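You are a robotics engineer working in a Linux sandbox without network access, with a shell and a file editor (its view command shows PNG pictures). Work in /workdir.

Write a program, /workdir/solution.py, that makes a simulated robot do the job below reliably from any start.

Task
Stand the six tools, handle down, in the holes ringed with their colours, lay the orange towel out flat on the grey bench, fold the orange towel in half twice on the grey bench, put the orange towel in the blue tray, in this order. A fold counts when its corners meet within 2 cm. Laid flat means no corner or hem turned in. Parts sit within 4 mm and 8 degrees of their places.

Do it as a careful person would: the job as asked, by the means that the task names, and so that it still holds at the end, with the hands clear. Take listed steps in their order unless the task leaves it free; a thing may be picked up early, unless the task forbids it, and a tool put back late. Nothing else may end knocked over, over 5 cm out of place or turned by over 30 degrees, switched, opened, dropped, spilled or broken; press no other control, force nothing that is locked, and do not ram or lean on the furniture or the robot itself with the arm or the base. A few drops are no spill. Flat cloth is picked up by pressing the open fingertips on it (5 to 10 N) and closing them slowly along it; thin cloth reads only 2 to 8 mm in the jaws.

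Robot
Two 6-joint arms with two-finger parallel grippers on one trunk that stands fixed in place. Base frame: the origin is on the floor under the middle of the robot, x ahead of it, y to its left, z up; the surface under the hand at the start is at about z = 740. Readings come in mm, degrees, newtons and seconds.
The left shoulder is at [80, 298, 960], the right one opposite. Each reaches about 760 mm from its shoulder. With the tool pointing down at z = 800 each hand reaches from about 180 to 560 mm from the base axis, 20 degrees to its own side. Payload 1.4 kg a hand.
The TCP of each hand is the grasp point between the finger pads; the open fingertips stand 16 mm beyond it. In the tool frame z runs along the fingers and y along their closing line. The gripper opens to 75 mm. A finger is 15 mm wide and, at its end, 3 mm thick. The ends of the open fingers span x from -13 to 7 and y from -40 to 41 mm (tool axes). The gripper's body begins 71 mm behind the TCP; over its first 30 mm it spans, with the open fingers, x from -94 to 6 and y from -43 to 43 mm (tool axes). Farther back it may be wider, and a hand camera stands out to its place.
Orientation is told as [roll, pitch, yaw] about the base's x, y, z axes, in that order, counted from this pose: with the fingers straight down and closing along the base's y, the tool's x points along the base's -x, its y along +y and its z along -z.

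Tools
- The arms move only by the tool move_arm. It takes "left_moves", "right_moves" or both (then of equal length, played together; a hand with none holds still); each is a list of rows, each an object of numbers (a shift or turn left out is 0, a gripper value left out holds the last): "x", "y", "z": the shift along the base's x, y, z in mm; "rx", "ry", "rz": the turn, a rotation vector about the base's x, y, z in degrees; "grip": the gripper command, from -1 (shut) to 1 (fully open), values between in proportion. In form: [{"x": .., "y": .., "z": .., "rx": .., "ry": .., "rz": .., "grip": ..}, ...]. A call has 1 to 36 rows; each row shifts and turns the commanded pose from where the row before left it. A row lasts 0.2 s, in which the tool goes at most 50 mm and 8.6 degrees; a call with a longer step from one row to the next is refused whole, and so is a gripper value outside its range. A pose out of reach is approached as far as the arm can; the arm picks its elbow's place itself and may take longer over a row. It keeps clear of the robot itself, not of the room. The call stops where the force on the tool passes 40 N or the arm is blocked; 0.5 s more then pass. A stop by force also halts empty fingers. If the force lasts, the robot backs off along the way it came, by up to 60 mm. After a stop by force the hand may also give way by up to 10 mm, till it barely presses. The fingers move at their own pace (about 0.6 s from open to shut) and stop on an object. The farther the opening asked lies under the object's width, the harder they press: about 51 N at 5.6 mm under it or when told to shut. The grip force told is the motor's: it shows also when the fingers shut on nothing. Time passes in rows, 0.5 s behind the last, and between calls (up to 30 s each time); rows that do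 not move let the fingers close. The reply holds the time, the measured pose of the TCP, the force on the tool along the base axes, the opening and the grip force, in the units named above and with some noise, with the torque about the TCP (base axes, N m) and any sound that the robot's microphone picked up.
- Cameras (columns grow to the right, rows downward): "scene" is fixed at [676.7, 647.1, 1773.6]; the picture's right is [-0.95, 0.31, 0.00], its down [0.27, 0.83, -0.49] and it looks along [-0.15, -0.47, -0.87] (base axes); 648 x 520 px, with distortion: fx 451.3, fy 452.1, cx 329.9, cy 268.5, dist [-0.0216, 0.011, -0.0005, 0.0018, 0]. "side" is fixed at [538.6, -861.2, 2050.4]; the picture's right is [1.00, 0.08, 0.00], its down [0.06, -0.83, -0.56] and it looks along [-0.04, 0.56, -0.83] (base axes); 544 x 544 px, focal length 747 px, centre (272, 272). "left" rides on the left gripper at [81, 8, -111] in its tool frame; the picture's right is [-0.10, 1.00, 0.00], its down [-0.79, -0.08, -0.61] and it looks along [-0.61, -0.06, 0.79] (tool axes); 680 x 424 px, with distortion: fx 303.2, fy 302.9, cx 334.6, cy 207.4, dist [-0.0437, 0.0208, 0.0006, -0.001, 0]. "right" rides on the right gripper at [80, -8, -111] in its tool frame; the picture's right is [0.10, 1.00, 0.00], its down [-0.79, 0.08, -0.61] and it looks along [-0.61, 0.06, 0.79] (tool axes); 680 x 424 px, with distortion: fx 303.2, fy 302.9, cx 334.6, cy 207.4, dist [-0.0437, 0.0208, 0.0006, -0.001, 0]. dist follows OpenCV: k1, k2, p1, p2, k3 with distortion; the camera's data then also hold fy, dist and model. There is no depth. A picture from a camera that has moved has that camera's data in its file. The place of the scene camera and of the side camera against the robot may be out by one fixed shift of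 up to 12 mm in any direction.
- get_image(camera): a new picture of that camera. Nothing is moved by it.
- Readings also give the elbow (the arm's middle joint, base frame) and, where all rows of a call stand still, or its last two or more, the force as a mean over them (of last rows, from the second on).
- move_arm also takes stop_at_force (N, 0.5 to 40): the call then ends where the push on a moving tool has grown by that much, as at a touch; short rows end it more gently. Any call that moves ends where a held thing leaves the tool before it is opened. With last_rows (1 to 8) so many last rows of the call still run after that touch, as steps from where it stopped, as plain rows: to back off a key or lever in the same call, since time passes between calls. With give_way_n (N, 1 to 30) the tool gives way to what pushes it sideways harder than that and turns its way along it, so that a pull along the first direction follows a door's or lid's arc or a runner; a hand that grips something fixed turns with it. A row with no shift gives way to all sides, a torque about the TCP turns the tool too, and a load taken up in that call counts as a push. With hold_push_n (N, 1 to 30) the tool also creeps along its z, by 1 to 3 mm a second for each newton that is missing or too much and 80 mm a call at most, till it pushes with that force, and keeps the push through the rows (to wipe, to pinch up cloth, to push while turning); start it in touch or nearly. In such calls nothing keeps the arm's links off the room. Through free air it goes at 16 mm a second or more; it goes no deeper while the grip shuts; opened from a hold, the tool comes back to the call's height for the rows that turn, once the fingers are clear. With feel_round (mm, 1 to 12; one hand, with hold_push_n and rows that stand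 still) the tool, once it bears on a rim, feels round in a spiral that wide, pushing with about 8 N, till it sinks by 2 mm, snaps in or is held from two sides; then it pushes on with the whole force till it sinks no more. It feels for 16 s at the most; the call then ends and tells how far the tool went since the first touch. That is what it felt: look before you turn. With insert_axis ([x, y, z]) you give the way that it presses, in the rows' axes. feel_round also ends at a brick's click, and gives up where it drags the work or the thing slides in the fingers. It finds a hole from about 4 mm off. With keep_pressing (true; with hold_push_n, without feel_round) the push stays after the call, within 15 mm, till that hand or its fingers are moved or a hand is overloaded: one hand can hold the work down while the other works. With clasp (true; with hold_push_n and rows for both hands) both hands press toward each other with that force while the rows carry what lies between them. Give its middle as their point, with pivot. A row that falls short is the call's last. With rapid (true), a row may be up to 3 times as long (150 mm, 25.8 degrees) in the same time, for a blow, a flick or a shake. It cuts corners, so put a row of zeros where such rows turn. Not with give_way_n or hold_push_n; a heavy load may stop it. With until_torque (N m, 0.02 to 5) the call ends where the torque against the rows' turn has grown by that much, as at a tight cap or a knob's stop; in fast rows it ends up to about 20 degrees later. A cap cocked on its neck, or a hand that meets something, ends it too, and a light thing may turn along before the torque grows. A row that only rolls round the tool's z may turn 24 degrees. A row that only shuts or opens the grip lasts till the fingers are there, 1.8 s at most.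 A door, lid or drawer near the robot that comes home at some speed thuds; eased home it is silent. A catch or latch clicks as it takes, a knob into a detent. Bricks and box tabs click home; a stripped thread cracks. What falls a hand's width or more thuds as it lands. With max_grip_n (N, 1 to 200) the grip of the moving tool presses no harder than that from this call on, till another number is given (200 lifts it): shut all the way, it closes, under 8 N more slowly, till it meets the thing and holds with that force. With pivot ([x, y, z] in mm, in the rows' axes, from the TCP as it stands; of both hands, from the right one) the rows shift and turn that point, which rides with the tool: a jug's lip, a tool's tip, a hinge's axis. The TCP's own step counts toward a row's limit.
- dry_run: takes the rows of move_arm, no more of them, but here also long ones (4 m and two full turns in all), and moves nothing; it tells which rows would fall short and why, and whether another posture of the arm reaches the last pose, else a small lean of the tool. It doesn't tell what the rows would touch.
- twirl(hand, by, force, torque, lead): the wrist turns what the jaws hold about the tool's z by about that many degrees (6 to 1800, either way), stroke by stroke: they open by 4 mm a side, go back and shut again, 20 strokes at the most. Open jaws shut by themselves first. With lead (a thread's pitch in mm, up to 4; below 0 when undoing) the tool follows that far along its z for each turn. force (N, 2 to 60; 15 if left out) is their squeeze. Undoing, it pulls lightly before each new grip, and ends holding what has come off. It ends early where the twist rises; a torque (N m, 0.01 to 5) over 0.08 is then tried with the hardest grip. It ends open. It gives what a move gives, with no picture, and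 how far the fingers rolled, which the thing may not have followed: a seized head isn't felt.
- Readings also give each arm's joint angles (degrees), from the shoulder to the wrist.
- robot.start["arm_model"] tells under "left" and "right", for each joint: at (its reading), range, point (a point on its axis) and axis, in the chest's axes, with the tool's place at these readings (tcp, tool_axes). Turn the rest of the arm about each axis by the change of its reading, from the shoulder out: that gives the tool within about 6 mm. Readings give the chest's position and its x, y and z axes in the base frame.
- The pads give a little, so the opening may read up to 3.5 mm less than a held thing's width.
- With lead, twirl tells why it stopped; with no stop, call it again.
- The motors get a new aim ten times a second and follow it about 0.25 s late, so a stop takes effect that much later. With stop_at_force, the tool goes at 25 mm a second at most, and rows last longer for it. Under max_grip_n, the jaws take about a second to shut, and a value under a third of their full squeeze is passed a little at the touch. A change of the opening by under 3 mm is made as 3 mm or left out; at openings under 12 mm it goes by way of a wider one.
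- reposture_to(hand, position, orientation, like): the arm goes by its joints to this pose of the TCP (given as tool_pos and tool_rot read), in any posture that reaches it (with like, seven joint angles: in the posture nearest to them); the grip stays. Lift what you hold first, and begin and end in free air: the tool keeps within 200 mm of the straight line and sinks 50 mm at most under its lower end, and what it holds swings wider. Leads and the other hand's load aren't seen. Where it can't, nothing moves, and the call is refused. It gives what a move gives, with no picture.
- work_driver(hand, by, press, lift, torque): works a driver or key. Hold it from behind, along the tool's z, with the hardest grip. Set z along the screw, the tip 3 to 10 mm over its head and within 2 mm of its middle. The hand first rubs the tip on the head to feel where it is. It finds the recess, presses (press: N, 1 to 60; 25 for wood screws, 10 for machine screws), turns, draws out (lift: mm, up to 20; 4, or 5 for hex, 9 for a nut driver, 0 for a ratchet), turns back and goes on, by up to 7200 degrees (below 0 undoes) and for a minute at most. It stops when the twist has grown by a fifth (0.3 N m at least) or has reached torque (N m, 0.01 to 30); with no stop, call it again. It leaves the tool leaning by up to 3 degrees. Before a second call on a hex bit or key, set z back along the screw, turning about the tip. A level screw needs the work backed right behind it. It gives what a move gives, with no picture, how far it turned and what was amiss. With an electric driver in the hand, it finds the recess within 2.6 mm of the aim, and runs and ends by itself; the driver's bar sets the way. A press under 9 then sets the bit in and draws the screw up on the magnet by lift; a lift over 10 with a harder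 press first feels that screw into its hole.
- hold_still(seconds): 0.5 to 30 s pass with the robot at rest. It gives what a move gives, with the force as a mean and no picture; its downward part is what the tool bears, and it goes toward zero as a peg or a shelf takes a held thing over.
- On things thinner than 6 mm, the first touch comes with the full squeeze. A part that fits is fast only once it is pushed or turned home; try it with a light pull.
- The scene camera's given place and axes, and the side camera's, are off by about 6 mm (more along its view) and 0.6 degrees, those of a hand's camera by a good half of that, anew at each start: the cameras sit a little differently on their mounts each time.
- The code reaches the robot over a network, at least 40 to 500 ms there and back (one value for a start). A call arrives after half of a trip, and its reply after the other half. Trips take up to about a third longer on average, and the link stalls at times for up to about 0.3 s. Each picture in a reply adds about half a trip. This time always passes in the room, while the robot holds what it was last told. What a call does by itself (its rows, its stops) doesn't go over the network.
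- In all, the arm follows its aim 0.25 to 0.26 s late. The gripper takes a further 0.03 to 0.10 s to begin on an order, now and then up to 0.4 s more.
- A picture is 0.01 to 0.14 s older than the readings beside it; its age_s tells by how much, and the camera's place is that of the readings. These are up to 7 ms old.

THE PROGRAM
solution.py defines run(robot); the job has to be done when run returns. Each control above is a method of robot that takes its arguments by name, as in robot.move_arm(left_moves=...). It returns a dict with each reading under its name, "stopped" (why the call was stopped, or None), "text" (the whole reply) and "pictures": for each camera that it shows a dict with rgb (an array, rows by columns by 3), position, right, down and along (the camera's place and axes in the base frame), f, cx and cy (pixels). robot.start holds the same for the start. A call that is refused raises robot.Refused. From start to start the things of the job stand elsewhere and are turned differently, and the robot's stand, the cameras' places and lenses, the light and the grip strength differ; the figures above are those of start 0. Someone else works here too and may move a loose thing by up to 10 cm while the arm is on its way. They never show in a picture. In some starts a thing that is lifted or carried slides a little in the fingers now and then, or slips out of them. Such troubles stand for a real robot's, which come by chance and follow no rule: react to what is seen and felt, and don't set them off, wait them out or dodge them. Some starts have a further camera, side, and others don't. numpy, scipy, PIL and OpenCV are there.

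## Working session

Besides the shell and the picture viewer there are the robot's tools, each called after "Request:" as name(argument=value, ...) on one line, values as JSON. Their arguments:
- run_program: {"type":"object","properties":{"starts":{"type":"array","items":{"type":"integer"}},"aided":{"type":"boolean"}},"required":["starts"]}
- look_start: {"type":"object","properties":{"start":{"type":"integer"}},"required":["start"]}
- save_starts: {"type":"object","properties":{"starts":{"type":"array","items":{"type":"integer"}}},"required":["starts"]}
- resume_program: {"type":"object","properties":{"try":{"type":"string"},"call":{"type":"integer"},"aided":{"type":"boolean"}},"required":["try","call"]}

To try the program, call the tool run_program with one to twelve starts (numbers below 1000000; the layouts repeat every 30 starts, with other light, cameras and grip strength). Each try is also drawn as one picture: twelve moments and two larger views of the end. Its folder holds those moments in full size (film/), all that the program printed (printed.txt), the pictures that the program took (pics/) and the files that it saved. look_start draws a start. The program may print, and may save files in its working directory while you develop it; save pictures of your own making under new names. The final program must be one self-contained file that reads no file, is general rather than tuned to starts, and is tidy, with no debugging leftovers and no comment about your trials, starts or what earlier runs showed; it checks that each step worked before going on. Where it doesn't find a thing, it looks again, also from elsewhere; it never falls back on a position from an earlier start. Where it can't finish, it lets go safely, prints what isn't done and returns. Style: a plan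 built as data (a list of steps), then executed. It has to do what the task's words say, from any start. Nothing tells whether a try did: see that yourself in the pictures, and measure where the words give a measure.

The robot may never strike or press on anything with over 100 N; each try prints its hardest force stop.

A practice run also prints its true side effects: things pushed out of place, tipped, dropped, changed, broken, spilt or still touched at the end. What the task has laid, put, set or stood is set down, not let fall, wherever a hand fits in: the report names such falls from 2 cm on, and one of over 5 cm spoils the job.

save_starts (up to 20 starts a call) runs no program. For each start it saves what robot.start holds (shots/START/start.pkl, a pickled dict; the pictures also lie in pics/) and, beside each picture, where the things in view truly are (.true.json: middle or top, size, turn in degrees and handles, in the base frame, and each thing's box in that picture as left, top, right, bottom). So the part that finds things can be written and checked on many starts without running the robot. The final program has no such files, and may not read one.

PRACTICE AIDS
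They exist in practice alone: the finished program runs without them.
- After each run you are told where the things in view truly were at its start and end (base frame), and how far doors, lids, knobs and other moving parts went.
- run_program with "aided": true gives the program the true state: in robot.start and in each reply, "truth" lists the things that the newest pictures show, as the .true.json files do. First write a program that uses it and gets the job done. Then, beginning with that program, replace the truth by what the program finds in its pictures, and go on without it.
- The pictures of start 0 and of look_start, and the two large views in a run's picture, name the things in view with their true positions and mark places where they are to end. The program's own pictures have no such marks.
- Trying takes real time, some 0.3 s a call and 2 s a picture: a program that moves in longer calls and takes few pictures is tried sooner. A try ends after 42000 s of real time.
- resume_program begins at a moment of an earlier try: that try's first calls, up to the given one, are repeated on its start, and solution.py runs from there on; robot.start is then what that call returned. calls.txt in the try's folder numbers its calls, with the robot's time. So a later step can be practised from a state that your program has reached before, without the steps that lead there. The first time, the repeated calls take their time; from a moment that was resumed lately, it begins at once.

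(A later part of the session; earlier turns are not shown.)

```bash
cd /workdir/dev; cat src/50_survey.py; cat t7.py; cat g1.py
```

```text
# ---------------------------------------------------------------- what stands on the bench

PLATFORM = (0, 0, 828), (168, 435, 35)  # middle and half size of the slab that the arms stand on
TRAY_HALF, TRAY_WALL, TRAY_TOP, TRAY_FLOOR = np.array([150.0, 120.0]), 6.0, 30.0, 4.0


def box_gap(points, centre, half):
    outside = abs(points - centre) - half
    return length(np.maximum(outside, 0)) + np.minimum(outside.max(-1), 0)


def tool_gap(points, handle):
    end, axis = handle
    s = np.clip((points - end) @ axis, 0, TOOL_LENGTH)
    return length(points - end - np.outer(s, axis)) - np.where(s > HANDLE_LENGTH + 15, HEAD_RADIUS, HANDLE_RADIUS)


def level_pose(xy, yaw):
    return at_height(xy, BENCH), rz(yaw)


class Fixture:
    """A rigid thing with a frame of its own, which pictures of its edges keep up to date."""
    middle = np.zeros(3)

    def __init__(self, pose):
        self.pose = pose

    @property
    def yaw(self):
        return heading(self.pose[1][:, 0])

    def to_base(self, points):
        return self.pose[0] + np.asarray(points, float) @ self.pose[1].T

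    def to_local(self, points):
        return (np.asarray(points, float) - self.pose[0]) @ self.pose[1]

    def placed(self, pose):
        return chain(self.pose, pose)

    def anchor(self, view, guesses=()):
        """The thing's frame as the view shows it, or None; it is sought where it was and at the guessed frames."""
        trials = [(self.pose, 3.0, 0.5, (6, 4, 3, 2)), (self.pose, 4.0, 0.5, (16, 10, 6, 4, 3, 2))]
        trials += [(guess, 12.0, 1.5, (12, 8, 5, 3, 2)) for guess in guesses]
        best = (None, None, 0, 0.0)
        for frame, shift, twist, reaches in trials:
            fit = fit_camera(view, chain(undo(frame), view.pose), np.repeat([shift, twist], 3), self.edges, reaches)
            best = max(best, fit, key=lambda f: f[2])
            if best[3] > 0.85:
                break
        pose, _, agree, share = best
        frame = chain(view.pose, undo(pose)) if agree >= 22 and share > 0.5 else None
        LOG('   anchor', type(self).__name__, view.name, agree, share, frame and frame[0] + frame[1] @ self.middle - self.to_base(self.middle))
        if frame and agree >= 50:
            R = rz(heading(frame[1][:, 0]))
            self.pose = frame[0] + (frame[1] - R) @ self.middle, R
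        return frame


class Board(Fixture):
    """The board: which tool belongs in which notch, and where the tools lie that do not stand yet."""

    def __init__(self, pose, notches):
        super().__init__(pose)
        self.notches = notches
        self.lying = {colour: self.in_notch(colour) for colour in COLOURS}

    def in_notch(self, colour):
        return np.array([NOTCH_X[self.notches[colour]], HANDLE_END_Y, NOTCH_Z]), np.array([0.0, -1.0, 0.0])

    def edges(self, eye):
        return board_edges(eye, self.lying)

    def gap(self, points, but=None):
        points = self.to_local(points)
        return np.min([box_gap(points, (0, 0, 0), (*BOARD_HALF, BOARD_TOP))] + [box_gap(points, (-40, y, 0), (130, 4, RAIL_TOP)) for y in RAIL_Y]
                      + [tool_gap(points, handle) for colour, handle in self.lying.items() if colour != but], axis=0)


class Stand(Fixture):
    """The stand, in the frame that the board has while the stand is at its place on it."""
    middle = np.array([STAND_X, 0.0, STAND_TOP])

    def __init__(self, pose, rings):
        super().__init__(pose)
        self.rings, self.filled = rings, set()

    def hole(self, colour):
        return hole_place(self.rings[colour])

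    def in_hole(self, colour):
        return self.hole(colour) - HOLE_DEPTH * UP, UP

    def edges(self, eye):
        return stand_edges(eye, self.rings)

    def gap(self, points):
        points = self.to_local(points)
        return np.min([box_gap(points, (STAND_X, 0, 0), (*STAND_HALF, STAND_TOP))] + [tool_gap(points, self.in_hole(c)) for c in self.filled], axis=0)


class Tray(Fixture):
    """The tray, in a frame on the bench under its middle, x along its length."""

    @property
    def corners(self):
        return rectangle(self.pose[0], self.yaw, TRAY_HALF)

    def gap(self, points):
        points = self.to_local(points)
        wall = abs(box_gap(points[:, :2], 0, TRAY_HALF - TRAY_WALL / 2)) - TRAY_WALL / 2
        return np.maximum(wall, points[:, 2] - TRAY_TOP)


class Scene:
    """The robot and all that is known about the bench."""

    def __init__(self, robot):
        self.rig = Rig(robot)
        self.board = self.stand = self.tray = None
        self.workplace = np.array([260.0, 0.0])  # the middle of the flat towel's near hem
        self.tray_moved = np.zeros(3)  # the shift and turn that the robot has given the tray
        self.towel = None  # its corners, while it lies flat or folded
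        self.holds = {}  # for each hand with cloth, its axes while the cloth runs from it along the base's x

    def gap(self, points, but=None):
        """How far each point is from the rigid things on the bench."""
        return np.min([self.board.gap(points, but)] + [thing.gap(points) for thing in (self.stand, self.tray) if thing and thing is not but], axis=0)

    def clearance(self, points, but=None):
        """The least distance of these points from the bench and the rigid things on it."""
        return min(points[:, 2].min() - BENCH, self.gap(points, but).min())

    def room(self, arm, pose, opening, other=None, but=None):
        """The least distance of an arm from the things, the robot and the other arm; the fingertips may touch the bench."""
        centres, radii = body_of(arm.side, pose, opening)
        gaps = np.minimum(self.gap(centres, but), box_gap(centres, *PLATFORM))
        behind_tips = (centres - pose[0]) @ pose[1][:, 2] < -20
        room = min((gaps - radii).min(), centres[behind_tips, 2].min() - BENCH)
        if other is not None:
            others, sizes = body_of(-arm.side, other, 45)
            room = min(room, (cdist(centres, others) - radii[:, None] - sizes).min() - 6)
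        return room


# ---------------------------------------------------------------- finding the board and calibrating on it

def viewing_pose(arm, target, distance, yaw, roll=0.0):
    """A hand pose that shows the target in the free upper half of the picture, as nearly from above as the arm allows."""
    for lean in range(0, 70, 4):
        R = hand_axes(yaw, lean, roll)
        pose = target - distance * R @ unit([-0.43, 0, 0.9]) - R @ arm.mount()[0], R
        if arm.slack(pose) > 6 and pose[0][0] > 200 and pose[0][2] > BENCH + 120:
            return pose
    return None


def sight_board(view, board, stand):
    """The camera's pose against the untouched board from this picture alone, with its information matrix, or None."""
    marks = {c: np.array([end + s * axis for s in np.linspace(8, HANDLE_LENGTH - 8, 8)] + [stand.hole(c) + 10 * along(a) for a in range(0, 360, 60)])
             for c, (end, axis) in board.lying.items() if c != 'black'}
    pose = align_colours(view, chain(undo(board.pose), view.pose), marks)
    for spread, reaches in (((10.0, 1.5), (8, 5, 3) if view.name in SIDES else (4, 3)), ((30.0, 4.0), (3, 2))):
        pose, information, agree, share = fit_camera(view, pose, np.repeat(spread, 3), lambda eye: np.hstack([board.edges(eye), stand.edges(eye)]), reaches)
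    LOG('  sight', view.name, agree, share)
    return (pose, information) if agree > 70 and share > 0.7 else None


def calibrate(rig, place, sightings, fingertips):
    """Fits the board's place, the arms' errors and the fixed cameras to all sightings of the board at once."""
    names = list(rig.arms) + list(rig.fixed)
    spreads = [ARM_ERROR_SPREAD if name in rig.arms else np.repeat([6.0, 0.5], 3) for name in names]
    cuts = np.cumsum([3] + [len(s) for s in spreads])[:-1]
    floor = np.diag(np.repeat([0.7, 0.15], 3) ** 2)
    weights = [np.linalg.cholesky(np.linalg.inv(3 * np.linalg.inv(information) + floor)).T for _, _, information in sightings]

    def misfit(x):
        place, *errors = np.split(x, cuts)
        errors, trial = dict(zip(names, errors)), undo(level_pose(place, place[2]))
        out = [x[3:] / np.concatenate(spreads)]
        for (view, seen, _), weight in zip(sightings, weights):
            e = errors[view.name]
            if view.name in rig.arms:
                arm = rig.arms[view.name]
                pose = chain(trial, arm.camera(forward(arm.side, arm.true_joints(*view.joints, e)), e))
            else:
                pose = chain(trial, nudged(view.pose, e))
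            out.append(weight @ np.append(pose[0] - seen[0], turn_of(pose[1] @ seen[1].T)))
        for view, tips in fingertips:
            out.append((view.project(FINGERTIPS, rig.arms[view.name].mount(errors[view.name])) - tips).ravel() / 0.8)
        return np.concatenate(out)

    solved = least_squares(misfit, np.append(place, np.zeros(sum(map(len, spreads)))), loss='soft_l1', f_scale=2.0, max_nfev=25)
    misses = length(solved.fun[len(solved.x) - 3:][:6 * len(sightings)].reshape(-1, 6))
    if misses.max() > 8 and len(sightings) > 6:
        return calibrate(rig, place, [s for s, miss in zip(sightings, misses) if miss < misses.max()], fingertips)
    place, *errors = np.split(solved.x, cuts)
    return level_pose(place, place[2]), dict(zip(names, errors)), solved.fun


def rest_pose(arm):
    """Raised at its own side, out of the cameras' and the other arm's way."""
    return np.array([260.0, 400.0 * arm.side, 1020.0]), hand_axes(25 * arm.side, 20)


def look_at(rig, arm, target, distance, swerve=0.0):
    """A picture of the target from above by this hand, or None if it is out of the arm's range."""
    pose = viewing_pose(arm, target, distance, heading(target - arm_base(arm.side)) + swerve)
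    if pose is None:
        return None
    rig.move({arm: [raised(arm.pose, max(pose[0][2] - arm.pose[0][2], 0)), (at_height(pose[0], max(pose[0][2], BENCH + 215)), pose[1])]}, straight=False, rest=4)
    return rig.look(arm.name)


def withdraw(rig):
    """Raises both hands and takes them to their rest."""
    rig.move({arm: [raised(arm.pose, max(BENCH + 215 - arm.pose[0][2], 0))] for arm in rig.arms.values()}, rest=0)
    rig.move({arm: [rest_pose(arm)] for arm in rig.arms.values()}, straight=False, rest=3)


# Looks at the board by each hand: the place along it, the distance, the hand's heading and its roll.
SURVEY_SHOTS = {'left': ((-20, 330, 0, 0), (20, 260, -45, 10), (60, 250, 30, -12), (-60, 260, 85, 0), (10, 250, 70, -25), (0, 280, 110, 15)),
                'right': ((-20, 430, 55, 0), (30, 380, 25, 20), (0, 380, 95, -10), (-30, 420, 75, 15), (0, 400, 45, -15), (20, 330, 65, 5))}


def locate_board(rig):
    """The rough frame of the board, from the fixed cameras and, if need be, from several places of the left hand."""
    views = [rig.look(name) for name in list(rig.fixed) + ['left']]
    for xy in ((430, 280), (430, 80), (560, 400), None):
        place, yaw, score = max((search_board(view) for view in views), key=lambda found: found[2])
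        if score > 0.45 or xy is None and score > 0.3:
            return level_pose(place, yaw), views
        views += [view for view in [xy and look_at(rig, rig.left, at_height(xy, BENCH), 400)] if view]
    raise Failure('the tool board is not in view')


def survey(scene):
    """Finds the board, reads its colours, looks at it from several sides with each hand, and calibrates."""
    rig = scene.rig
    rig.move({arm: [rest_pose(arm)] for arm in rig.arms.values()}, straight=False, openings=dict.fromkeys(rig.arms.values(), FULL_OPENING), rest=3)
    for attempt in range(3):
        frame, views = locate_board(rig)
        for arm in (rig.right, rig.left):
            for x, distance, yaw, roll in SURVEY_SHOTS[arm.name]:
                pose = viewing_pose(arm, frame[0] + frame[1] @ [x, 0, NOTCH_Z], distance - 25 * attempt, yaw + 7 * attempt, roll)
                if pose is not None:
                    rig.move({arm: [pose]}, straight=False, rest=4)
                    views.append(rig.look(arm.name))
            if arm is rig.right:
                rig.move({arm: [rest_pose(arm)]}, straight=False)
        if learn_from(scene, views) or attempt == 2 and scene.board:
            return
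        withdraw(rig)
    raise Failure('the tool board cannot be made out')


def learn_from(scene, views):
    """Reads the colours' order and calibrates; tells whether each hand saw the board often enough."""
    rig = scene.rig
    found = [(view, *search_board(view)) for view in views if view.name == 'left']
    place = np.median([(*xy, yaw) for _, xy, yaw, _ in found], axis=0)
    amounts = sum(score * (length(xy - place[:2]) < 25) * read_colours(view, xy, yaw) for view, xy, yaw, score in found)
    board, stand = Board(level_pose(place, place[2]), assign_colours(amounts[:, :6])), Stand(None, assign_colours(amounts[:, 6:]))
    sightings = [(view, *seen) for view in views for seen in [sight_board(view, board, stand)] if seen]
    counts = [sum(view.name == name for view, _, _ in sightings) for name in SIDES]
    if counts[0] < 2:
        return False
    fingertips = []
    for arm in rig.arms.values():
        own = [view for view in views if view.name == arm.name]
        tips = find_fingertips(own) if len(own) > 3 else None
        if tips is not None and length(tips - own[0].project(FINGERTIPS, arm.given_mount)).max() < 30:
            fingertips.append((own[0], tips))
    board.pose, errors, fun = calibrate(rig, place, sightings, fingertips)
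    stand.pose, scene.board, scene.stand = board.pose, board, stand
    for name, error in errors.items():
        if name in rig.arms:
            rig.arms[name].errors = error
        else:
            rig.fixed[name] = nudged(rig.fixed[name], error)
    LOG('survey', len(views), ''.join(v.name[0] for v, _, _ in sightings), len(fingertips), board.pose[0], board.yaw, 'cost', (fun ** 2).sum(), len(fun), errors)
    return min(counts) >= 3
def run(robot):
    robot = Spy(robot)
    scene, = AUTORESTORE(robot); rig = scene.rig; arm = rig.right
    LOG('start', arm.q - arm.aim, arm.pose[0])
    t = time.time(); rig.restate(arm); LOG('restated', arm.q - arm.aim, arm.pose[0], time.time() - t)
    rig.move({arm: [(P(450, -350, 950), hand_axes(0, 20))]}, rest=3); LOG('moved', arm.q - arm.aim, arm.pose[0])
    r = robot.move_arm(right_moves=[{'x': 45}] * 8 + [{}] * 2); rig.take(r); LOG('out', arm.pose[0], arm.adrift, r['text'][:700])
    rig.take(robot.move_arm(right_moves=[{'x': -45}] * 8 + [{}] * 3)); LOG('back', arm.q - arm.aim, arm.pose[0])
    rig.restate(arm); LOG('restated', arm.q - arm.aim, arm.pose[0])
    rig.take(robot.move_arm(right_moves=[{'x': 45}] * 8 + [{'x': -45}] * 8 + [{}] * 3)); LOG('out and back', arm.q - arm.aim, arm.pose[0])
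    rig.restate(arm); LOG('restated', arm.q - arm.aim, arm.pose[0])
    views = overview(scene, [rig.left, rig.right]); find_tray(scene, views[1:3])
    c = TOWEL()[2]; mid = P(*TRUTH('orange towel')['centre'])
    p = at_height(c + 45 * unit(mid - c), BENCH + 5)
    for force, shift in ((1, P(-15, 0, 0)), (3, P(0, -15, 0)), (6, P(15, 0, 0))):
        slide(scene, {arm: (p, shift)}, force); p = p + shift
# offline dry run with a drawn world
exec(open('/workdir/dev/f1.py').read().split("if __name__")[0])
CHECKPOINT=lambda *a:None
def dry(s,verbose):
    global LOG
    sc,d=scene_of(s); fake(sc); rig=sc.rig; tr=d['blue tray']; W=dict(tray=Tray(level_pose(tr.get('centre',tr.get('top')),tr['yaw']+90)))
    for a in rig.arms.values(): a.q=a.joints_for(rest_pose(a)); a.aim=a.q.copy()
    A=np.array(d['orange towel']['own_corners'][2][:2]); c=np.array(d['orange towel']['centre'][:2])
    W['towel']=np.array([A,A+130*along(85)[:2],c+[0,110],c+[-90,20],c+[-50,-70],A+130*along(172)[:2]]);W['h']=6
    pics=rig.robot.start['pictures']
    def look_(n):
        v=View(n,dict(pics[n]),rig.fixed[n] if n in rig.fixed else rig.arms[n].camera()); im=np.full_like(v.rgb,100)
        g=v.on_level(np.stack(np.meshgrid(np.arange(im.shape[1]),np.arange(im.shape[0])),-1)+.5,BENCH); g1=v.on_level(np.stack(np.meshgrid(np.arange(im.shape[1]),np.arange(im.shape[0])),-1)+.5,BENCH+30)
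        plan=Plan((0,-700),(1000,600),1.0)
        for poly,h,col in ((W['tray'].corners,30,(30,70,130)),(W['towel'],W['h'],(170,85,35))):
            m=plan.fill(poly)
            for k in (0,.5,1): im[plan.read(m,g+(g1-g)*k*h/30)>.5]=col
        v.rgb=im
        if n in rig.arms: rig.arms[n].hide_gripper(v)
        return v
    rig.look=look_
    G=globals(); saved={}
    def hook(name,after=None,before=None):
        f=saved[name]=G[name]
        def g(*a,**k):
            before and before(); r=f(*a,**k); after and after(); return r
        G[name]=g
    o=lambda *p:sc.workplace+np.array(p,float)
    def tr_(): h=o(25,-170);u=along(40)[:2];v=along(130)[:2];e=h+350*u; W['towel']=np.array([e,e-70*u+70*v,h+60*u+50*v,h+60*u-50*v,e-70*u-70*v])
    def st(t,h=6): return lambda:W.update(towel=t(),h=h)
    hook('trail',before=tr_); hook('shift_tray',after=lambda:W.update(tray=Tray(sc.tray.pose)))
    hook('trade_corner',before=st(lambda:np.array([o(20,200),o(20,-200),o(240,-85),o(180,-25),o(200,57)])-[0,sc.workplace[1]]))
    hook('lay_near',after=st(lambda:rectangle(o(203,-12),2,(162,145))))
    hook('lay_far',after=st(lambda:rectangle(o(203,3),2,(204,148))))
    hook('carry_hem',after=lambda:W['h']==6 and W.update(towel=rectangle(o(160,-10),0,(148,100))))
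    hook('fold_once',after=st(lambda:rectangle(o(160,-37),-2,(150,97)),12))
    hook('fold_again',after=st(lambda:rectangle(o(135,-37),-2,(75,97)),22))
    hook('put_in_tray',after=st(lambda:rectangle(sc.tray.pose[0],0,(75,97)),22))
    saved['stretch']=G['stretch']; G['stretch']=lambda scene:(saved['stretch'](scene),450)[1]
    saved['TOWEL']=G['TOWEL']; G['TOWEL']=lambda:np.array([[900,900,0.]]*4)
    def pin():
        if W['h']==12: W['towel']=rectangle(o(150,-37),-2,(60,97))
    hook('pinch',after=pin)
    lines=[]; LOG=lambda *a:lines.append(' '.join(str(round(float(x),2) if isinstance(x,(float,np.floating)) else x) for x in a))
    t=time.time(); VAR.update(until=1,rng=np.random.default_rng(0))
    try: left=execute(sc,[Step('', lambda s: 0, None, 1)] + [s._replace(tries=1) for s in build_plan(sc)[6:]])
    finally:
        G.update(saved)
        if verbose: print('\n'.join(l[:330] for l in lines))
    import re
    worst=[(int(m[2]),int(m[3]),k) for k,l in enumerate(lines) if 'carry' in l for m in re.findall(r'(-?\d+)/(-?\d+)/(-?\d+)/(-?\d+)',l)]
    print(s,'left',[x.name for x in left][:1],[l[:80] for l in lines if 'TROUBLE' in l],'slack',min(worst),'room',min(w[1:] for w in worst),'travel',min((float(l.split()[-1]),k) for k,l in enumerate(lines) if 'travel' in l),round(time.time()-t))
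for s in sys.argv[2:]: dry(int(s),int(sys.argv[1]))
```

```bash
cd /workdir/dev; cat src/20_views.py; grep -h "out of reach" ../runs/05[2-5]*/log.txt | head -8; cat v.py; cat top.py
```

```text
# ---------------------------------------------------------------- pictures

def camera_pose(picture):
    u, _, v = np.linalg.svd(np.column_stack([picture['right'], picture['down'], picture['along']]))
    return np.array(picture['position'], float), u @ v


def sample(image, uv):
    """Image values at pixel places; whole numbers are the pixels' corners."""
    uv = np.clip(uv, -1e4, 1e4).astype(np.float32) - 0.5
    return cv2.remap(image, uv[..., 0], uv[..., 1], cv2.INTER_LINEAR)


class View:
    """A picture, with the best known pose of its camera."""

    def __init__(self, name, picture, pose):
        self.name, self.rgb, self.pose = name, picture['rgb'], pose
        self.focal = np.array([picture['f'], picture.get('fy', picture['f'])])
        self.centre = np.array([picture['cx'], picture['cy']])
        self.dist = np.array(picture.get('dist', np.zeros(5)), float)
        self.lab = cv2.cvtColor(self.rgb.astype(np.float32) / 255, cv2.COLOR_RGB2Lab)
        self.free = np.ones(self.rgb.shape[:2], np.float32)

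    def project(self, points, pose=None):
        C, R = pose or self.pose
        local = (np.asarray(points, float) - C) @ R
        depth = np.maximum(local[..., 2], 1e-3)
        x, y = local[..., 0] / depth, local[..., 1] / depth
        k1, k2, p1, p2, k3 = self.dist
        r2 = np.minimum(x * x + y * y, 4)
        s = 1 + r2 * (k1 + r2 * (k2 + r2 * k3))
        bent = np.stack([x * s + 2 * p1 * x * y + p2 * (r2 + 2 * x * x), y * s + p1 * (r2 + 2 * y * y) + 2 * p2 * x * y], -1)
        return bent * self.focal + self.centre

    def rays(self, uv):
        uv = np.asarray(uv, float)
        xy = cv2.undistortPoints(((uv - self.centre) / self.focal).reshape(-1, 1, 2), np.eye(3), self.dist).reshape(uv.shape)
        return unit(np.concatenate([xy, np.ones_like(xy[..., :1])], -1)) @ self.pose[1].T

    def on_level(self, uv, z):
        d = self.rays(uv)
        return self.pose[0] + d * (z - self.pose[0][2]) / np.minimum(d[..., 2:], -1e-3)

    def covered_by(self, parts):
        """The pixels in which these convex parts show."""
        mask = np.zeros(self.free.shape, np.uint8)
        for part in parts:
            if ((part - self.pose[0]) @ self.pose[1][:, 2]).min() > 5:
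                cv2.fillConvexPoly(mask, cv2.convexHull(np.round(np.clip(self.project(part), -4000, 4000)).astype(np.int32)), 1)
        return mask > 0

    def hide(self, parts):
        """Marks what lies behind these convex parts as not to be read."""
        self.free[self.covered_by(parts)] = 0

    def sees(self, points, pose=None):
        return sample(self.free, self.project(points, pose)[None])[0] > 0.99

    def edges(self, points, tangents, reach, pose=None, signs=None):
        """Seeks the picture's edge across each model edge; signs give the expected Lab step along the normal."""
        uv = self.project(points, pose)
        tangent = unit(self.project(points + 0.5 * tangents, pose) - uv)
        normal = tangent[:, ::-1] * [1, -1]
        s = np.arange(-reach - 2, reach + 2.01, 0.5)
        lines = uv[:, None] + s[:, None] * normal[:, None]
        profile = sum(sample(self.lab, lines + k * tangent[:, None]) for k in (-1, 0, 1)) / 3
        slope = 2 * gaussian_filter1d(profile, 1.4, axis=1, order=1)
        strength = length(slope * [0.6, 1, 1]) if signs is None else np.einsum('nsc,nc->ns', slope, signs)
        usable = sample(self.free, lines) > 0.99
        usable[:, 3:-3] &= usable[:, :-6] & usable[:, 6:]
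        peaks = (strength[:, 1:-1] >= strength[:, :-2]) & (strength[:, 1:-1] >= strength[:, 2:]) & usable[:, 1:-1]
        merit = np.where(peaks, strength[:, 1:-1] * np.exp(-0.5 * (s[1:-1] / reach) ** 2), 0)[:, 3:-3]
        i, k = np.arange(len(uv)), merit.argmax(1) + 4
        a, b, c = strength[i, k - 1], strength[i, k], strength[i, k + 1]
        shift = s[k] + 0.25 * (a - c) / np.minimum(a - 2 * b + c, -1e-6)
        found = (merit.max(1) > 0) & (b > 1.5) & usable[:, len(s) // 2]
        return uv + shift[:, None] * normal, normal, found


class Plan:
    """A level grid of square cells on which pictures are laid out as seen from above."""

    def __init__(self, low, high, cell):
        self.low, self.cell = np.array(low[:2], float), cell
        self.shape = tuple(np.ceil((np.array(high[:2]) - self.low) / cell).astype(int) + 1)
        self.xy = self.low + cell * np.stack(np.indices(self.shape), -1)

    def lay(self, view, image, z):
        return sample(image, view.project(np.dstack([self.xy, np.full(self.shape, z)])))

    def index(self, points):
        return (np.asarray(points, float)[..., :2] - self.low) / self.cell

    def read(self, grid, points):
        ij = self.index(points)
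        return sample(grid.astype(np.float32), ij[..., ::-1].reshape(-1, ij.shape[-2] if ij.ndim > 1 else 1, 2) + 0.5).reshape(ij.shape[:-1])

    def fill(self, polygon):
        grid = np.zeros(self.shape, np.uint8)
        cv2.fillPoly(grid, [np.round(self.index(polygon)[:, ::-1] * 16).astype(np.int32)], 1, shift=4)
        return grid > 0


# Hue, its tolerance, and the least saturation of each colour.
HUES = {'red': (2, 10, 0.45), 'yellow': (47, 8, 0.62), 'green': (135, 40, 0.3), 'blue': (212, 22, 0.35),
        'purple': (275, 32, 0.28), 'orange': (20, 11, 0.5)}


def colour_mask(view, colour):
    hsv = cv2.cvtColor(cv2.GaussianBlur(view.rgb, (0, 0), 0.7).astype(np.float32) / 255, cv2.COLOR_RGB2HSV)
    if colour == 'black':
        level = np.percentile(hsv[..., 2], 70)
        return (hsv[..., 2] < 0.42 * level) * (hsv[..., 1] * hsv[..., 2] < 0.09) * view.free
    hue, tolerance, saturation = HUES[colour]
    return ((abs(wrap(hsv[..., 0] - hue)) < tolerance) & (hsv[..., 1] > saturation) & (hsv[..., 2] > 0.1)) * view.free
 519.6 #248   REPLY {'left hand out of reach, approached as far as the arm can': 'row 17 (row 17: the arm would meet the other arm; short by 14.0 mm and 1.0 degrees)', 'right hand out of reach, approached as far as the arm can': 'row 17 (row 17: the arm would meet the other arm; short by 9.0 mm and 1.0 degrees)'}
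 519.6 #248 TROUBLE the arms were stopped: left hand out of reach, approached as far as the arm can | [[274,25,746],[572,14,743],[542,-177,951],[266,-144,965]] 0.5
 667.9 #324   REPLY {'left hand out of reach, approached as far as the arm can': 'row 21 (row 21: the arm would meet the other arm; short by 5.0 mm and 0.0 degrees)'}
 689.2 #334   REPLY {'left hand out of reach, approached as far as the arm can': 'row 3 (row 3: joint 4 at its end (1 is at the shoulder); short by 7.0 mm and 0.0 degrees)'}
 689.2 #334 TROUBLE the arms were stopped: left hand out of reach, approached as far as the arm can | [[403,-219,1178],[401,40,1190],[365,43,779],[339,-201,799]] 0.11
 399.9 #184   REPLY {'right hand out of reach, approached as far as the arm can': 'row 10 (row 10: the arm would meet the other arm; short by 9.0 mm and 1.0 degrees)'}
 399.9 #184 TROUBLE the arms were stopped: right hand out of reach, approached as far as the arm can | [[289,-152,865],[549,-153,876],[551,-14,743],[258,-62,743]] 0.49
 410.1 #193   REPLY {'left hand out of reach, approached as far as the arm can': 'row 3 (row 3: the arm would meet the other arm; short by 7.0 mm and 1.0 degrees)'}
import sys,re,glob,numpy as np
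run=sys.argv[1]
dirs=sorted(glob.glob(f'/workdir/runs/{run}_start*'),key=lambda d:int(d.split('start')[-1]))
if len(sys.argv)>2: dirs=[f'/workdir/runs/{run}_start{s}' for s in sys.argv[2:]]
num=lambda s:[float(x) for x in re.findall(r'-?\d+\.?\d*',s)]
for d in dirs:
    out=[]; last=None; wp=np.zeros(2)
    for l in open(d+'/log.txt'):
        m=re.match(r'\s*([\d.]+) #(\d+)\s+(\S+)(.*)',l)
        if not m: continue
        t,n,key,rest=m.groups(); head,_,c=rest.partition('|'); c=num(c); C=np.array(c[:12]).reshape(4,3) if len(c)>=12 else None; v=num(head)
        if key=='workplace': wp=np.array(v[:2])
        if key=='tip':
            p=np.array(num(head.split('seen')[1])); dist=np.linalg.norm(C[:,:2]-p[:2],axis=1) if C is not None else np.zeros(1)
            last='%s%d:%d/f%.2f'%(head.split()[0][0].upper(),dist.argmin(),dist.min(),p[4])
        if key=='shut': out.append((last or 'pinch')+'/w'+','.join('%.1f'%w for w in v[6::7])); last=None
        if key=='trail': out.append('trail%d'%v[-1])
        if key=='stretch': out.append('S%d>%d'%(v[0],v[1]))
        if key=='flaps': out.append('flaps')
        if key in('AWAY','TOWARD') and C is not None:
            o=C[np.argsort(C[:,0])]; o=o[:2] if key=='AWAY' else o[2:]; o=o[np.argsort(-o[:,1])]
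            out.append('%s%d(%d,%d w%d z%d %d%%)'%(key[0],v[0],*(o[:,0]-wp[0]),np.linalg.norm(o[0,:2]-o[1,:2]),o[:,2].max()-740,100*c[12]))
        if key=='SIDE': out.append('Y'+re.sub(r'[ .]+',' ',head.strip()))
        if key=='UNFLAT': out.append('|'+str(re.search(r'open (\S+)',l) and re.search(r'open (\S+)',l)[1]))
        if key=='TROUBLE': out.append('!'+head.strip()[:45]+'!\n   ')
        if key=='REPLY': out.append('REPLY'+head[:70])
        if key=='wall': out.append('tray')
        if key in('NOT','DONE'): out.append('<%s #%s t%d %s>\n   '%(key,n,float(t),re.search(r'open (\S+) top (\S+)',l) and '%s %s %s'%re.search(r'open (\S+) top (\S+) pairs (.*?\])',l).groups()))
    print(d.split('start')[-1]+':',' '.join(out).replace('!\n    <','! <').rstrip())
exec(open('/workdir/dev/env.py').read())
# usage: top.py run tag[<prev] cam cols scale [starts...]  rectified views of all dumps with this tag (that follow a dump whose tag starts with prev)
import glob
run,tag,cam,cols,scale=sys.argv[1:6]
prev=''
if '<' in tag: tag,prev=tag.split('<')
dirs=sorted(glob.glob(f'/workdir/runs/{run}_start*'),key=lambda d:int(d.split('start')[-1]))
if len(sys.argv)>6: dirs=[f'/workdir/runs/{run}_start{s}' for s in sys.argv[6:]]
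ims=[]
lo,hi=eval(os.environ.get('BOX','(190,-270),(730,230)'))
for d in dirs:
    fs=sorted(glob.glob(d+'/d[0-9]*.pkl'))
    for k,f in enumerate(fs):
        t=os.path.basename(f)[5:-4]
        if not any(t==x or (x.endswith('*') and t.startswith(x[:-1])) for x in tag.split(',')) or (prev and not os.path.basename(fs[k-1])[5:].startswith(prev)): continue
        vs=load(f)
        plan=Plan(lo,hi,1.0)
        for v in [v for v in vs if v.name in cam.split(',') or cam=='any']:
            im=plan.lay(v,v.rgb[...,::-1].copy(),BENCH+4)
            m=plan.lay(v,v.towel.astype(np.float32),BENCH+4)>0.5
            if m.any(): im=np.clip(im*(200/np.percentile(im[m][:,2],80)),0,255).astype(np.uint8)
            if os.environ.get('TIPS'):
                for tip in towel_footprint(vs).tips():
                    p=plan.index(tip.point)[::-1].astype(int); q=plan.index(tip.point+30*along(tip.inward))[::-1].astype(int)
                    cv2.circle(im,tuple(p.tolist()),5,(0,255,0) if tip.flaw<0.22 else (0,255,255) if tip.flaw<0.4 else (0,0,255),2); cv2.line(im,tuple(p.tolist()),tuple(q.tolist()),(0,255,0),1)
            im=np.ascontiguousarray(im[::-1,::-1])
            cv2.putText(im,'%s %s %s'%(d.split('start')[-1],os.path.basename(f)[1:-4],v.name[0]),(5,28),0,0.9,(0,255,255),2)
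            ims.append(im)
a,b=eval(os.environ.get('RANGE','0,999'))
print(len(ims))
mont(ims[a:b],'/workdir/dev/m.png',int(cols),float(scale))
```

```bash
cd /workdir/dev; cat env.py; ls ../runs/052_start19/*.pkl | tail -12; grep -n "tray" ../runs/052_start19/log.txt | tail -12 | cut -c1-220; cat src/60_tools.py | sed -n 1,400p | head -150
```

```text
import glob, sys
sys.path.insert(0, '/workdir/dev')
for _f in sorted(glob.glob('/workdir/dev/src/[0-9]*.py')) + ['/workdir/dev/devlib.py']:
    exec(compile(open(_f).read(), _f, 'exec'))
ALIAS()
from mont import mont
def LOG(*a): print(*[round(float(x), 2) if isinstance(x, (float, np.floating)) else x for x in a])
def SAVE(name, image): pass
def DUMP(name, thing): pass
def load(f): return pickle.load(open(f, 'rb'))
import json
def picture_of(f):
    p = json.load(open(f[:-4] + '.json')); p['rgb'] = cv2.imread(f)[..., ::-1].copy(); return p
class Replay:
    "gives the pictures of a run in their order"
    def __init__(self, run):
        self.start = load('/workdir/shots/%s/start.pkl' % run.split('start')[1])
        self.files = [f for f in sorted(glob.glob('/workdir/runs/%s/pics/*.png' % run)) if not os.path.basename(f).startswith('000')]
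    def get_image(self, camera):
        f = self.files.pop(0); assert camera in os.path.basename(f), (f, camera)
        return {'pictures': {camera: picture_of(f)}}
def survey_views(run, n=14):
    r = Replay(run); rig = Rig(r); views = []
    while len(views) < n:
        name = os.path.basename(r.files[0])[:-4].split('_')[-1]
        if name == 'right' and len(views) > 4 and views[-1].name == 'left': break
        views.append(rig.look(name))
    return rig, views
class Fake:
    "a robot that goes exactly where it is told"
    Refused = Exception
    def __init__(self, scene): self.scene = scene
def fake(scene):
    rig = scene.rig
    def play(aims, grips=None, rest=0, **k):
        for a in aims:
            a.aim = aims[a][-1]; a.q = a.aim.copy()
            if grips and a in grips: a.width = max(grips[a][-1], 4)
        return True
    rig.play = play
    for a in rig.arms.values(): a.aims = lambda track: track
../runs/052_start19/d037_apex.pkl
../runs/052_start19/d038_apex.pkl
../runs/052_start19/d039_after.pkl
../runs/052_start19/d040_hover.pkl
../runs/052_start19/d041_hover.pkl
../runs/052_start19/d042_apex.pkl
../runs/052_start19/d043_apex.pkl
../runs/052_start19/d044_after.pkl
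../runs/052_start19/d045_hover.pkl
../runs/052_start19/d046_lifted.pkl
../runs/052_start19/d047_after.pkl
../runs/052_start19/d048_intray.pkl
261: 561.1 #261 DONE fold the towel in half open 0.52 top 757.0 pairs [291. 298.   5.  13. 291. 298.] by height [[0, 0, 743], [287, -82, 743], [-1, -5, 752], [277, -90, 753]] tray ([427.0, -392.0, 755.0], -88.0)
277: 590.7 #279 DONE fold the towel in half again open 0.28 top 780.0 pairs [22. 16. 29.  9. 12. 12.] by height [[0, 0, 743], [16, -3, 748], [-6, -7, 748], [-12, 3, 768]] tray ([427.0, -392.0, 755.0], -88.0)
279: 590.7 #279 STEP put the towel in the tray
280: 590.7 #282    tray rss [ 421.6 -405.4] -0.11 [248. 304. 280. 320.] 0.93
286: 608.7 #293    tray rss [ 420.4 -409.8] 0.9 [240. 312. 304. 256.] 0.78
292: 623.4 #301    tray rs [ 414.  -412.5] 0.58 [  0. 232.  88. 176.] 0.74
293: 628.7 #304    tray r [ 414.  -412.5] -0.34 [0. 0. 0. 0.] 0.0
294: 628.7 #304    tray r [ 555. -219.] 0.0 [0. 0. 0. 0.] 0.0
295: 628.7 #304    tray r [ 555. -219.] 90.0 [0. 0. 0. 0.] 0.0
296: 628.7 #304   in tray 38356 43.19 [ 414.  -412.5  740. ] -0.34 | [[509,-284,753],[482,-289,752],[484,-275,748],[478,-276,769]] 0.27
297: 628.7 #304 NOT DONE put the towel in the tray open 0.27 top 788.0 pairs [27. 27. 32. 14. 14.  6.] by height [[0, 0, 748], [-2, -14, 752], [25, -9, 753], [-6, -1, 769]] tray ([427.0, -392.0, 755.0], -88.0)
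298: 628.7 #304 LEFT ['put the towel in the tray', 'put the tray back']


# ---------------------------------------------------------------- standing the tools
# A handle is given as (end, axis): the middle of its free end, and the direction from there to the head.

GRASP_LEAN, GRASP_OPENING, LET_GO_OPENING = 22.0, 34.0, 26.0
# A handle that meets the near rim slides in as the wrist yields, one on the far rim jams: so aim a little short.
HOLE_AIM = np.array([-0.6, 0.0, 0.0])


def handle_in(frame, handle):
    return frame[0] + frame[1] @ handle[0], frame[1] @ handle[1]


def handle_scores(views, colour, ends, axes, first=2.0):
    """For each of many handles, how well the views show its colour on it, from first on, and none around it: 1 at best."""
    s = np.arange(first, HANDLE_LENGTH - 1, 3.0)
    total = count = 0
    for view in views:
        mask = cv2.GaussianBlur(colour_mask(view, colour).astype(np.float32), (0, 0), 0.8)
        side = unit(np.cross(axes, ends - view.pose[0]))[:, None]

        def amount(image, stations, offsets):
            return sum(sample(image, view.project(ends[:, None] + stations[:, None] * axes[:, None] + o * side)).sum(1) for o in offsets) / len(offsets)

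        shown = amount(view.free, s, (-3.5, 0, 3.5))
        beyond = np.array([-3.0, -6, -9, HANDLE_LENGTH + 4, HANDLE_LENGTH + 8])[0 if first < 5 else 3:]
        total = total + 1.5 * amount(mask, s, (-3.5, 0, 3.5)) - 0.5 * shown - amount(mask, s, (-10, 10)) - amount(mask, beyond, (0,))
        count = count + shown
    return total / max(count.max(), 8)


def fit_handle(views, colour, handle, frame, spread, with_end=True):
    """Fits a handle to the edges in the views; spread tells its freedom in the frame's axes. Also tells the share of edges that agree."""
    middle = handle[0] + HANDLE_LENGTH / 2 * handle[1]

    def trial(x):
        axis = turn(frame @ x[3:]) @ handle[1]
        return middle + frame @ x[:3] - HANDLE_LENGTH / 2 * axis, axis

    def edges_in(view, x):
        outline = Outline()
        outline.handle(*trial(x), view.pose[0], colour, 20, with_end)
        return outline.arrays()

    x = np.zeros(6)
    for reach in (7, 4, 3, 2):
        matches = [match_edges(view, view.pose, edges_in(view, x), reach, reach > 2) for view in views]

        def misfit(y):
            across = np.concatenate([((view.project(edges_in(view, y)[0][found]) - uv) * normal).sum(1)
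                                     for view, (uv, normal, found) in zip(views, matches)]) / max(reach / 5, 0.5)
            return np.concatenate([np.sign(across) * np.sqrt(np.log1p(across ** 2)), y / spread])

        solved = least_squares(misfit, x, method='lm', max_nfev=60)
        x = solved.x
    in_view = sum(view.sees(edges_in(view, x)[0]).sum() for view in views)
    return trial(x), (abs(solved.fun[:-6]) < 1.3).sum() / max(in_view, 20)


def lying_handle(views, colour, middle, yaw):
    """The handle that lies near this middle and heading, from two views or more, with its score."""
    rng = np.random.default_rng(0)
    mean, spread = np.array([*middle, yaw, 0.0]), np.array([9, 9, 12, 6, 7.0])
    for _ in range(6):
        x = mean + spread * rng.standard_normal((1200, 5))
        axes = np.column_stack([np.cos(np.radians(x[:, 3])), np.sin(np.radians(x[:, 3])), np.tan(np.radians(x[:, 4]))])
        axes = unit(axes)
        scores = handle_scores(views, colour, x[:, :3] - HANDLE_LENGTH / 2 * axes, axes)
        elite = x[np.argsort(scores)[-40:]]
        mean, spread = elite.mean(0), 1.3 * elite.std(0) + 0.2
    k = scores.argmax()
    middle, axis = x[k, :3], axes[k]

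    def head_shows(way):
        line = middle + np.outer(np.arange(4.0, 32, 2) + HANDLE_LENGTH / 2, way)
        side = 17 * unit(np.cross(way, UP))
        shown = [sample(v.lab, v.project(np.array([line - side / 6, line, line + side / 6, line - side, line + side]))) for v in views]
        return np.mean([length(s[:3, None] - s[None, 3:]).min(1).mean() for s in shown])

    axis = max((axis, -axis), key=head_shows)
    return fit_handle(views, colour, (middle - HANDLE_LENGTH / 2 * axis, axis), np.eye(3), np.full(6, 3.0))[0], scores[k]


def find_fixtures(scene):
    """Looks for the stand and the board anew; returns the views."""
    rig, board, stand = scene.rig, scene.board, scene.stand
    withdraw(rig)
    views = [rig.look(name) for name in rig.fixed]
    found = set()
    for fixture, shift, swerve in ((stand, 0, 20), (board, 0, -20), (stand, -90, 40), (stand, 90, -30)):
        if fixture not in found:
            view = look_at(rig, rig.left, fixture.to_base(fixture.middle + [0, shift, 0]), 360, swerve)
            if view:
                views.append(view)
                if stand.anchor(view, [level_pose(*search_stand(view, stand.rings))]):
                    found.add(stand)
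                if board.anchor(view, [stand.pose, level_pose(*search_board(view)[:2])]):
                    found.add(board)
    if stand not in found:
        raise Failure('the stand is not in view')
    return views


def find_tool(scene, colour, views):
    """Finds a tool that is not where it was, first roughly by the given views and then from close by."""
    rig, board = scene.rig, scene.board
    board.lying.pop(colour, None)
    plan = Plan((120, -200), (860, 560), 4.0)
    for further in ((), ((350, 50), (600, 50), (350, 430), (600, 430))):
        views = views + [view for xy in further for view in [look_at(rig, rig.left, at_height(xy, BENCH), 400)] if view]
        marks = [[(s, 0, 0) for s in np.linspace(-48, 48, 13)]]
        layers = {z: standing_out(plan, views, [colour], z, 1.0) for z in (7, 19, 31, 43)}
        for _ in range(3):
            (score, xy, yaw), z = max(((best_match(plan, [layer], marks, range(0, 180, 8)), z) for z, layer in layers.items()), key=lambda b: b[0][0])
            middle = at_height(xy, BENCH + z)
            close = [view for swerve in (-40, 40) for view in [look_at(rig, rig.left, middle, 270, swerve)] if view]
            if len(close) == 2:
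                handle, score = lying_handle(close, colour, middle, yaw)
                LOG('  candidate', middle, yaw, score, handle[0], handle[1] * 57.3)
                if score > 0.5:
                    board.lying[colour] = handle_in(undo(board.pose), handle)
                    return
            for layer in layers.values():
                layer[length(plan.xy - xy) < 40] = 0
    raise Failure('it is nowhere to be seen')


def plan_grasp(scene, colour, handle, stations):
    """The hand's pose that takes this handle with most room and reach, with the camera toward the handle's end; or None."""
    end, axis = handle
    level = along(heading(axis))
    points = np.vstack([gripper_points(GRASP_OPENING), gripper_points(2 * HANDLE_RADIUS)])
    best = (-4.0, None)
    for roll in (0, -8, 8, -16, 16, -24, 24, -34, 34):
        tilt = swing_onto(level, axis) @ turn(roll * level)
        R = tilt @ hand_axes(heading(axis), -GRASP_LEAN)
        for station in stations:
            for height in (4, 7, 10, 12):
                pose = end + station * axis + height * tilt @ UP, R
                reach = min(scene.rig.left.slack(raised(pose, up)) for up in (0, 60))
                if reach > 2:
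                    room = scene.clearance(pose[0] + points @ R.T, but=colour)
                    merit = min(room, 3.5) + 0.2 * min(reach, 10) - 0.03 * abs(roll) - 0.3 * height + 0.06 * (station - stations[0])
                    best = max(best, (merit, pose, room, reach, roll, station, height), key=lambda b: b[0])
    LOG('  grasp', best[0], *best[2:])
    return best[1]


def holds_tool(arm):
```

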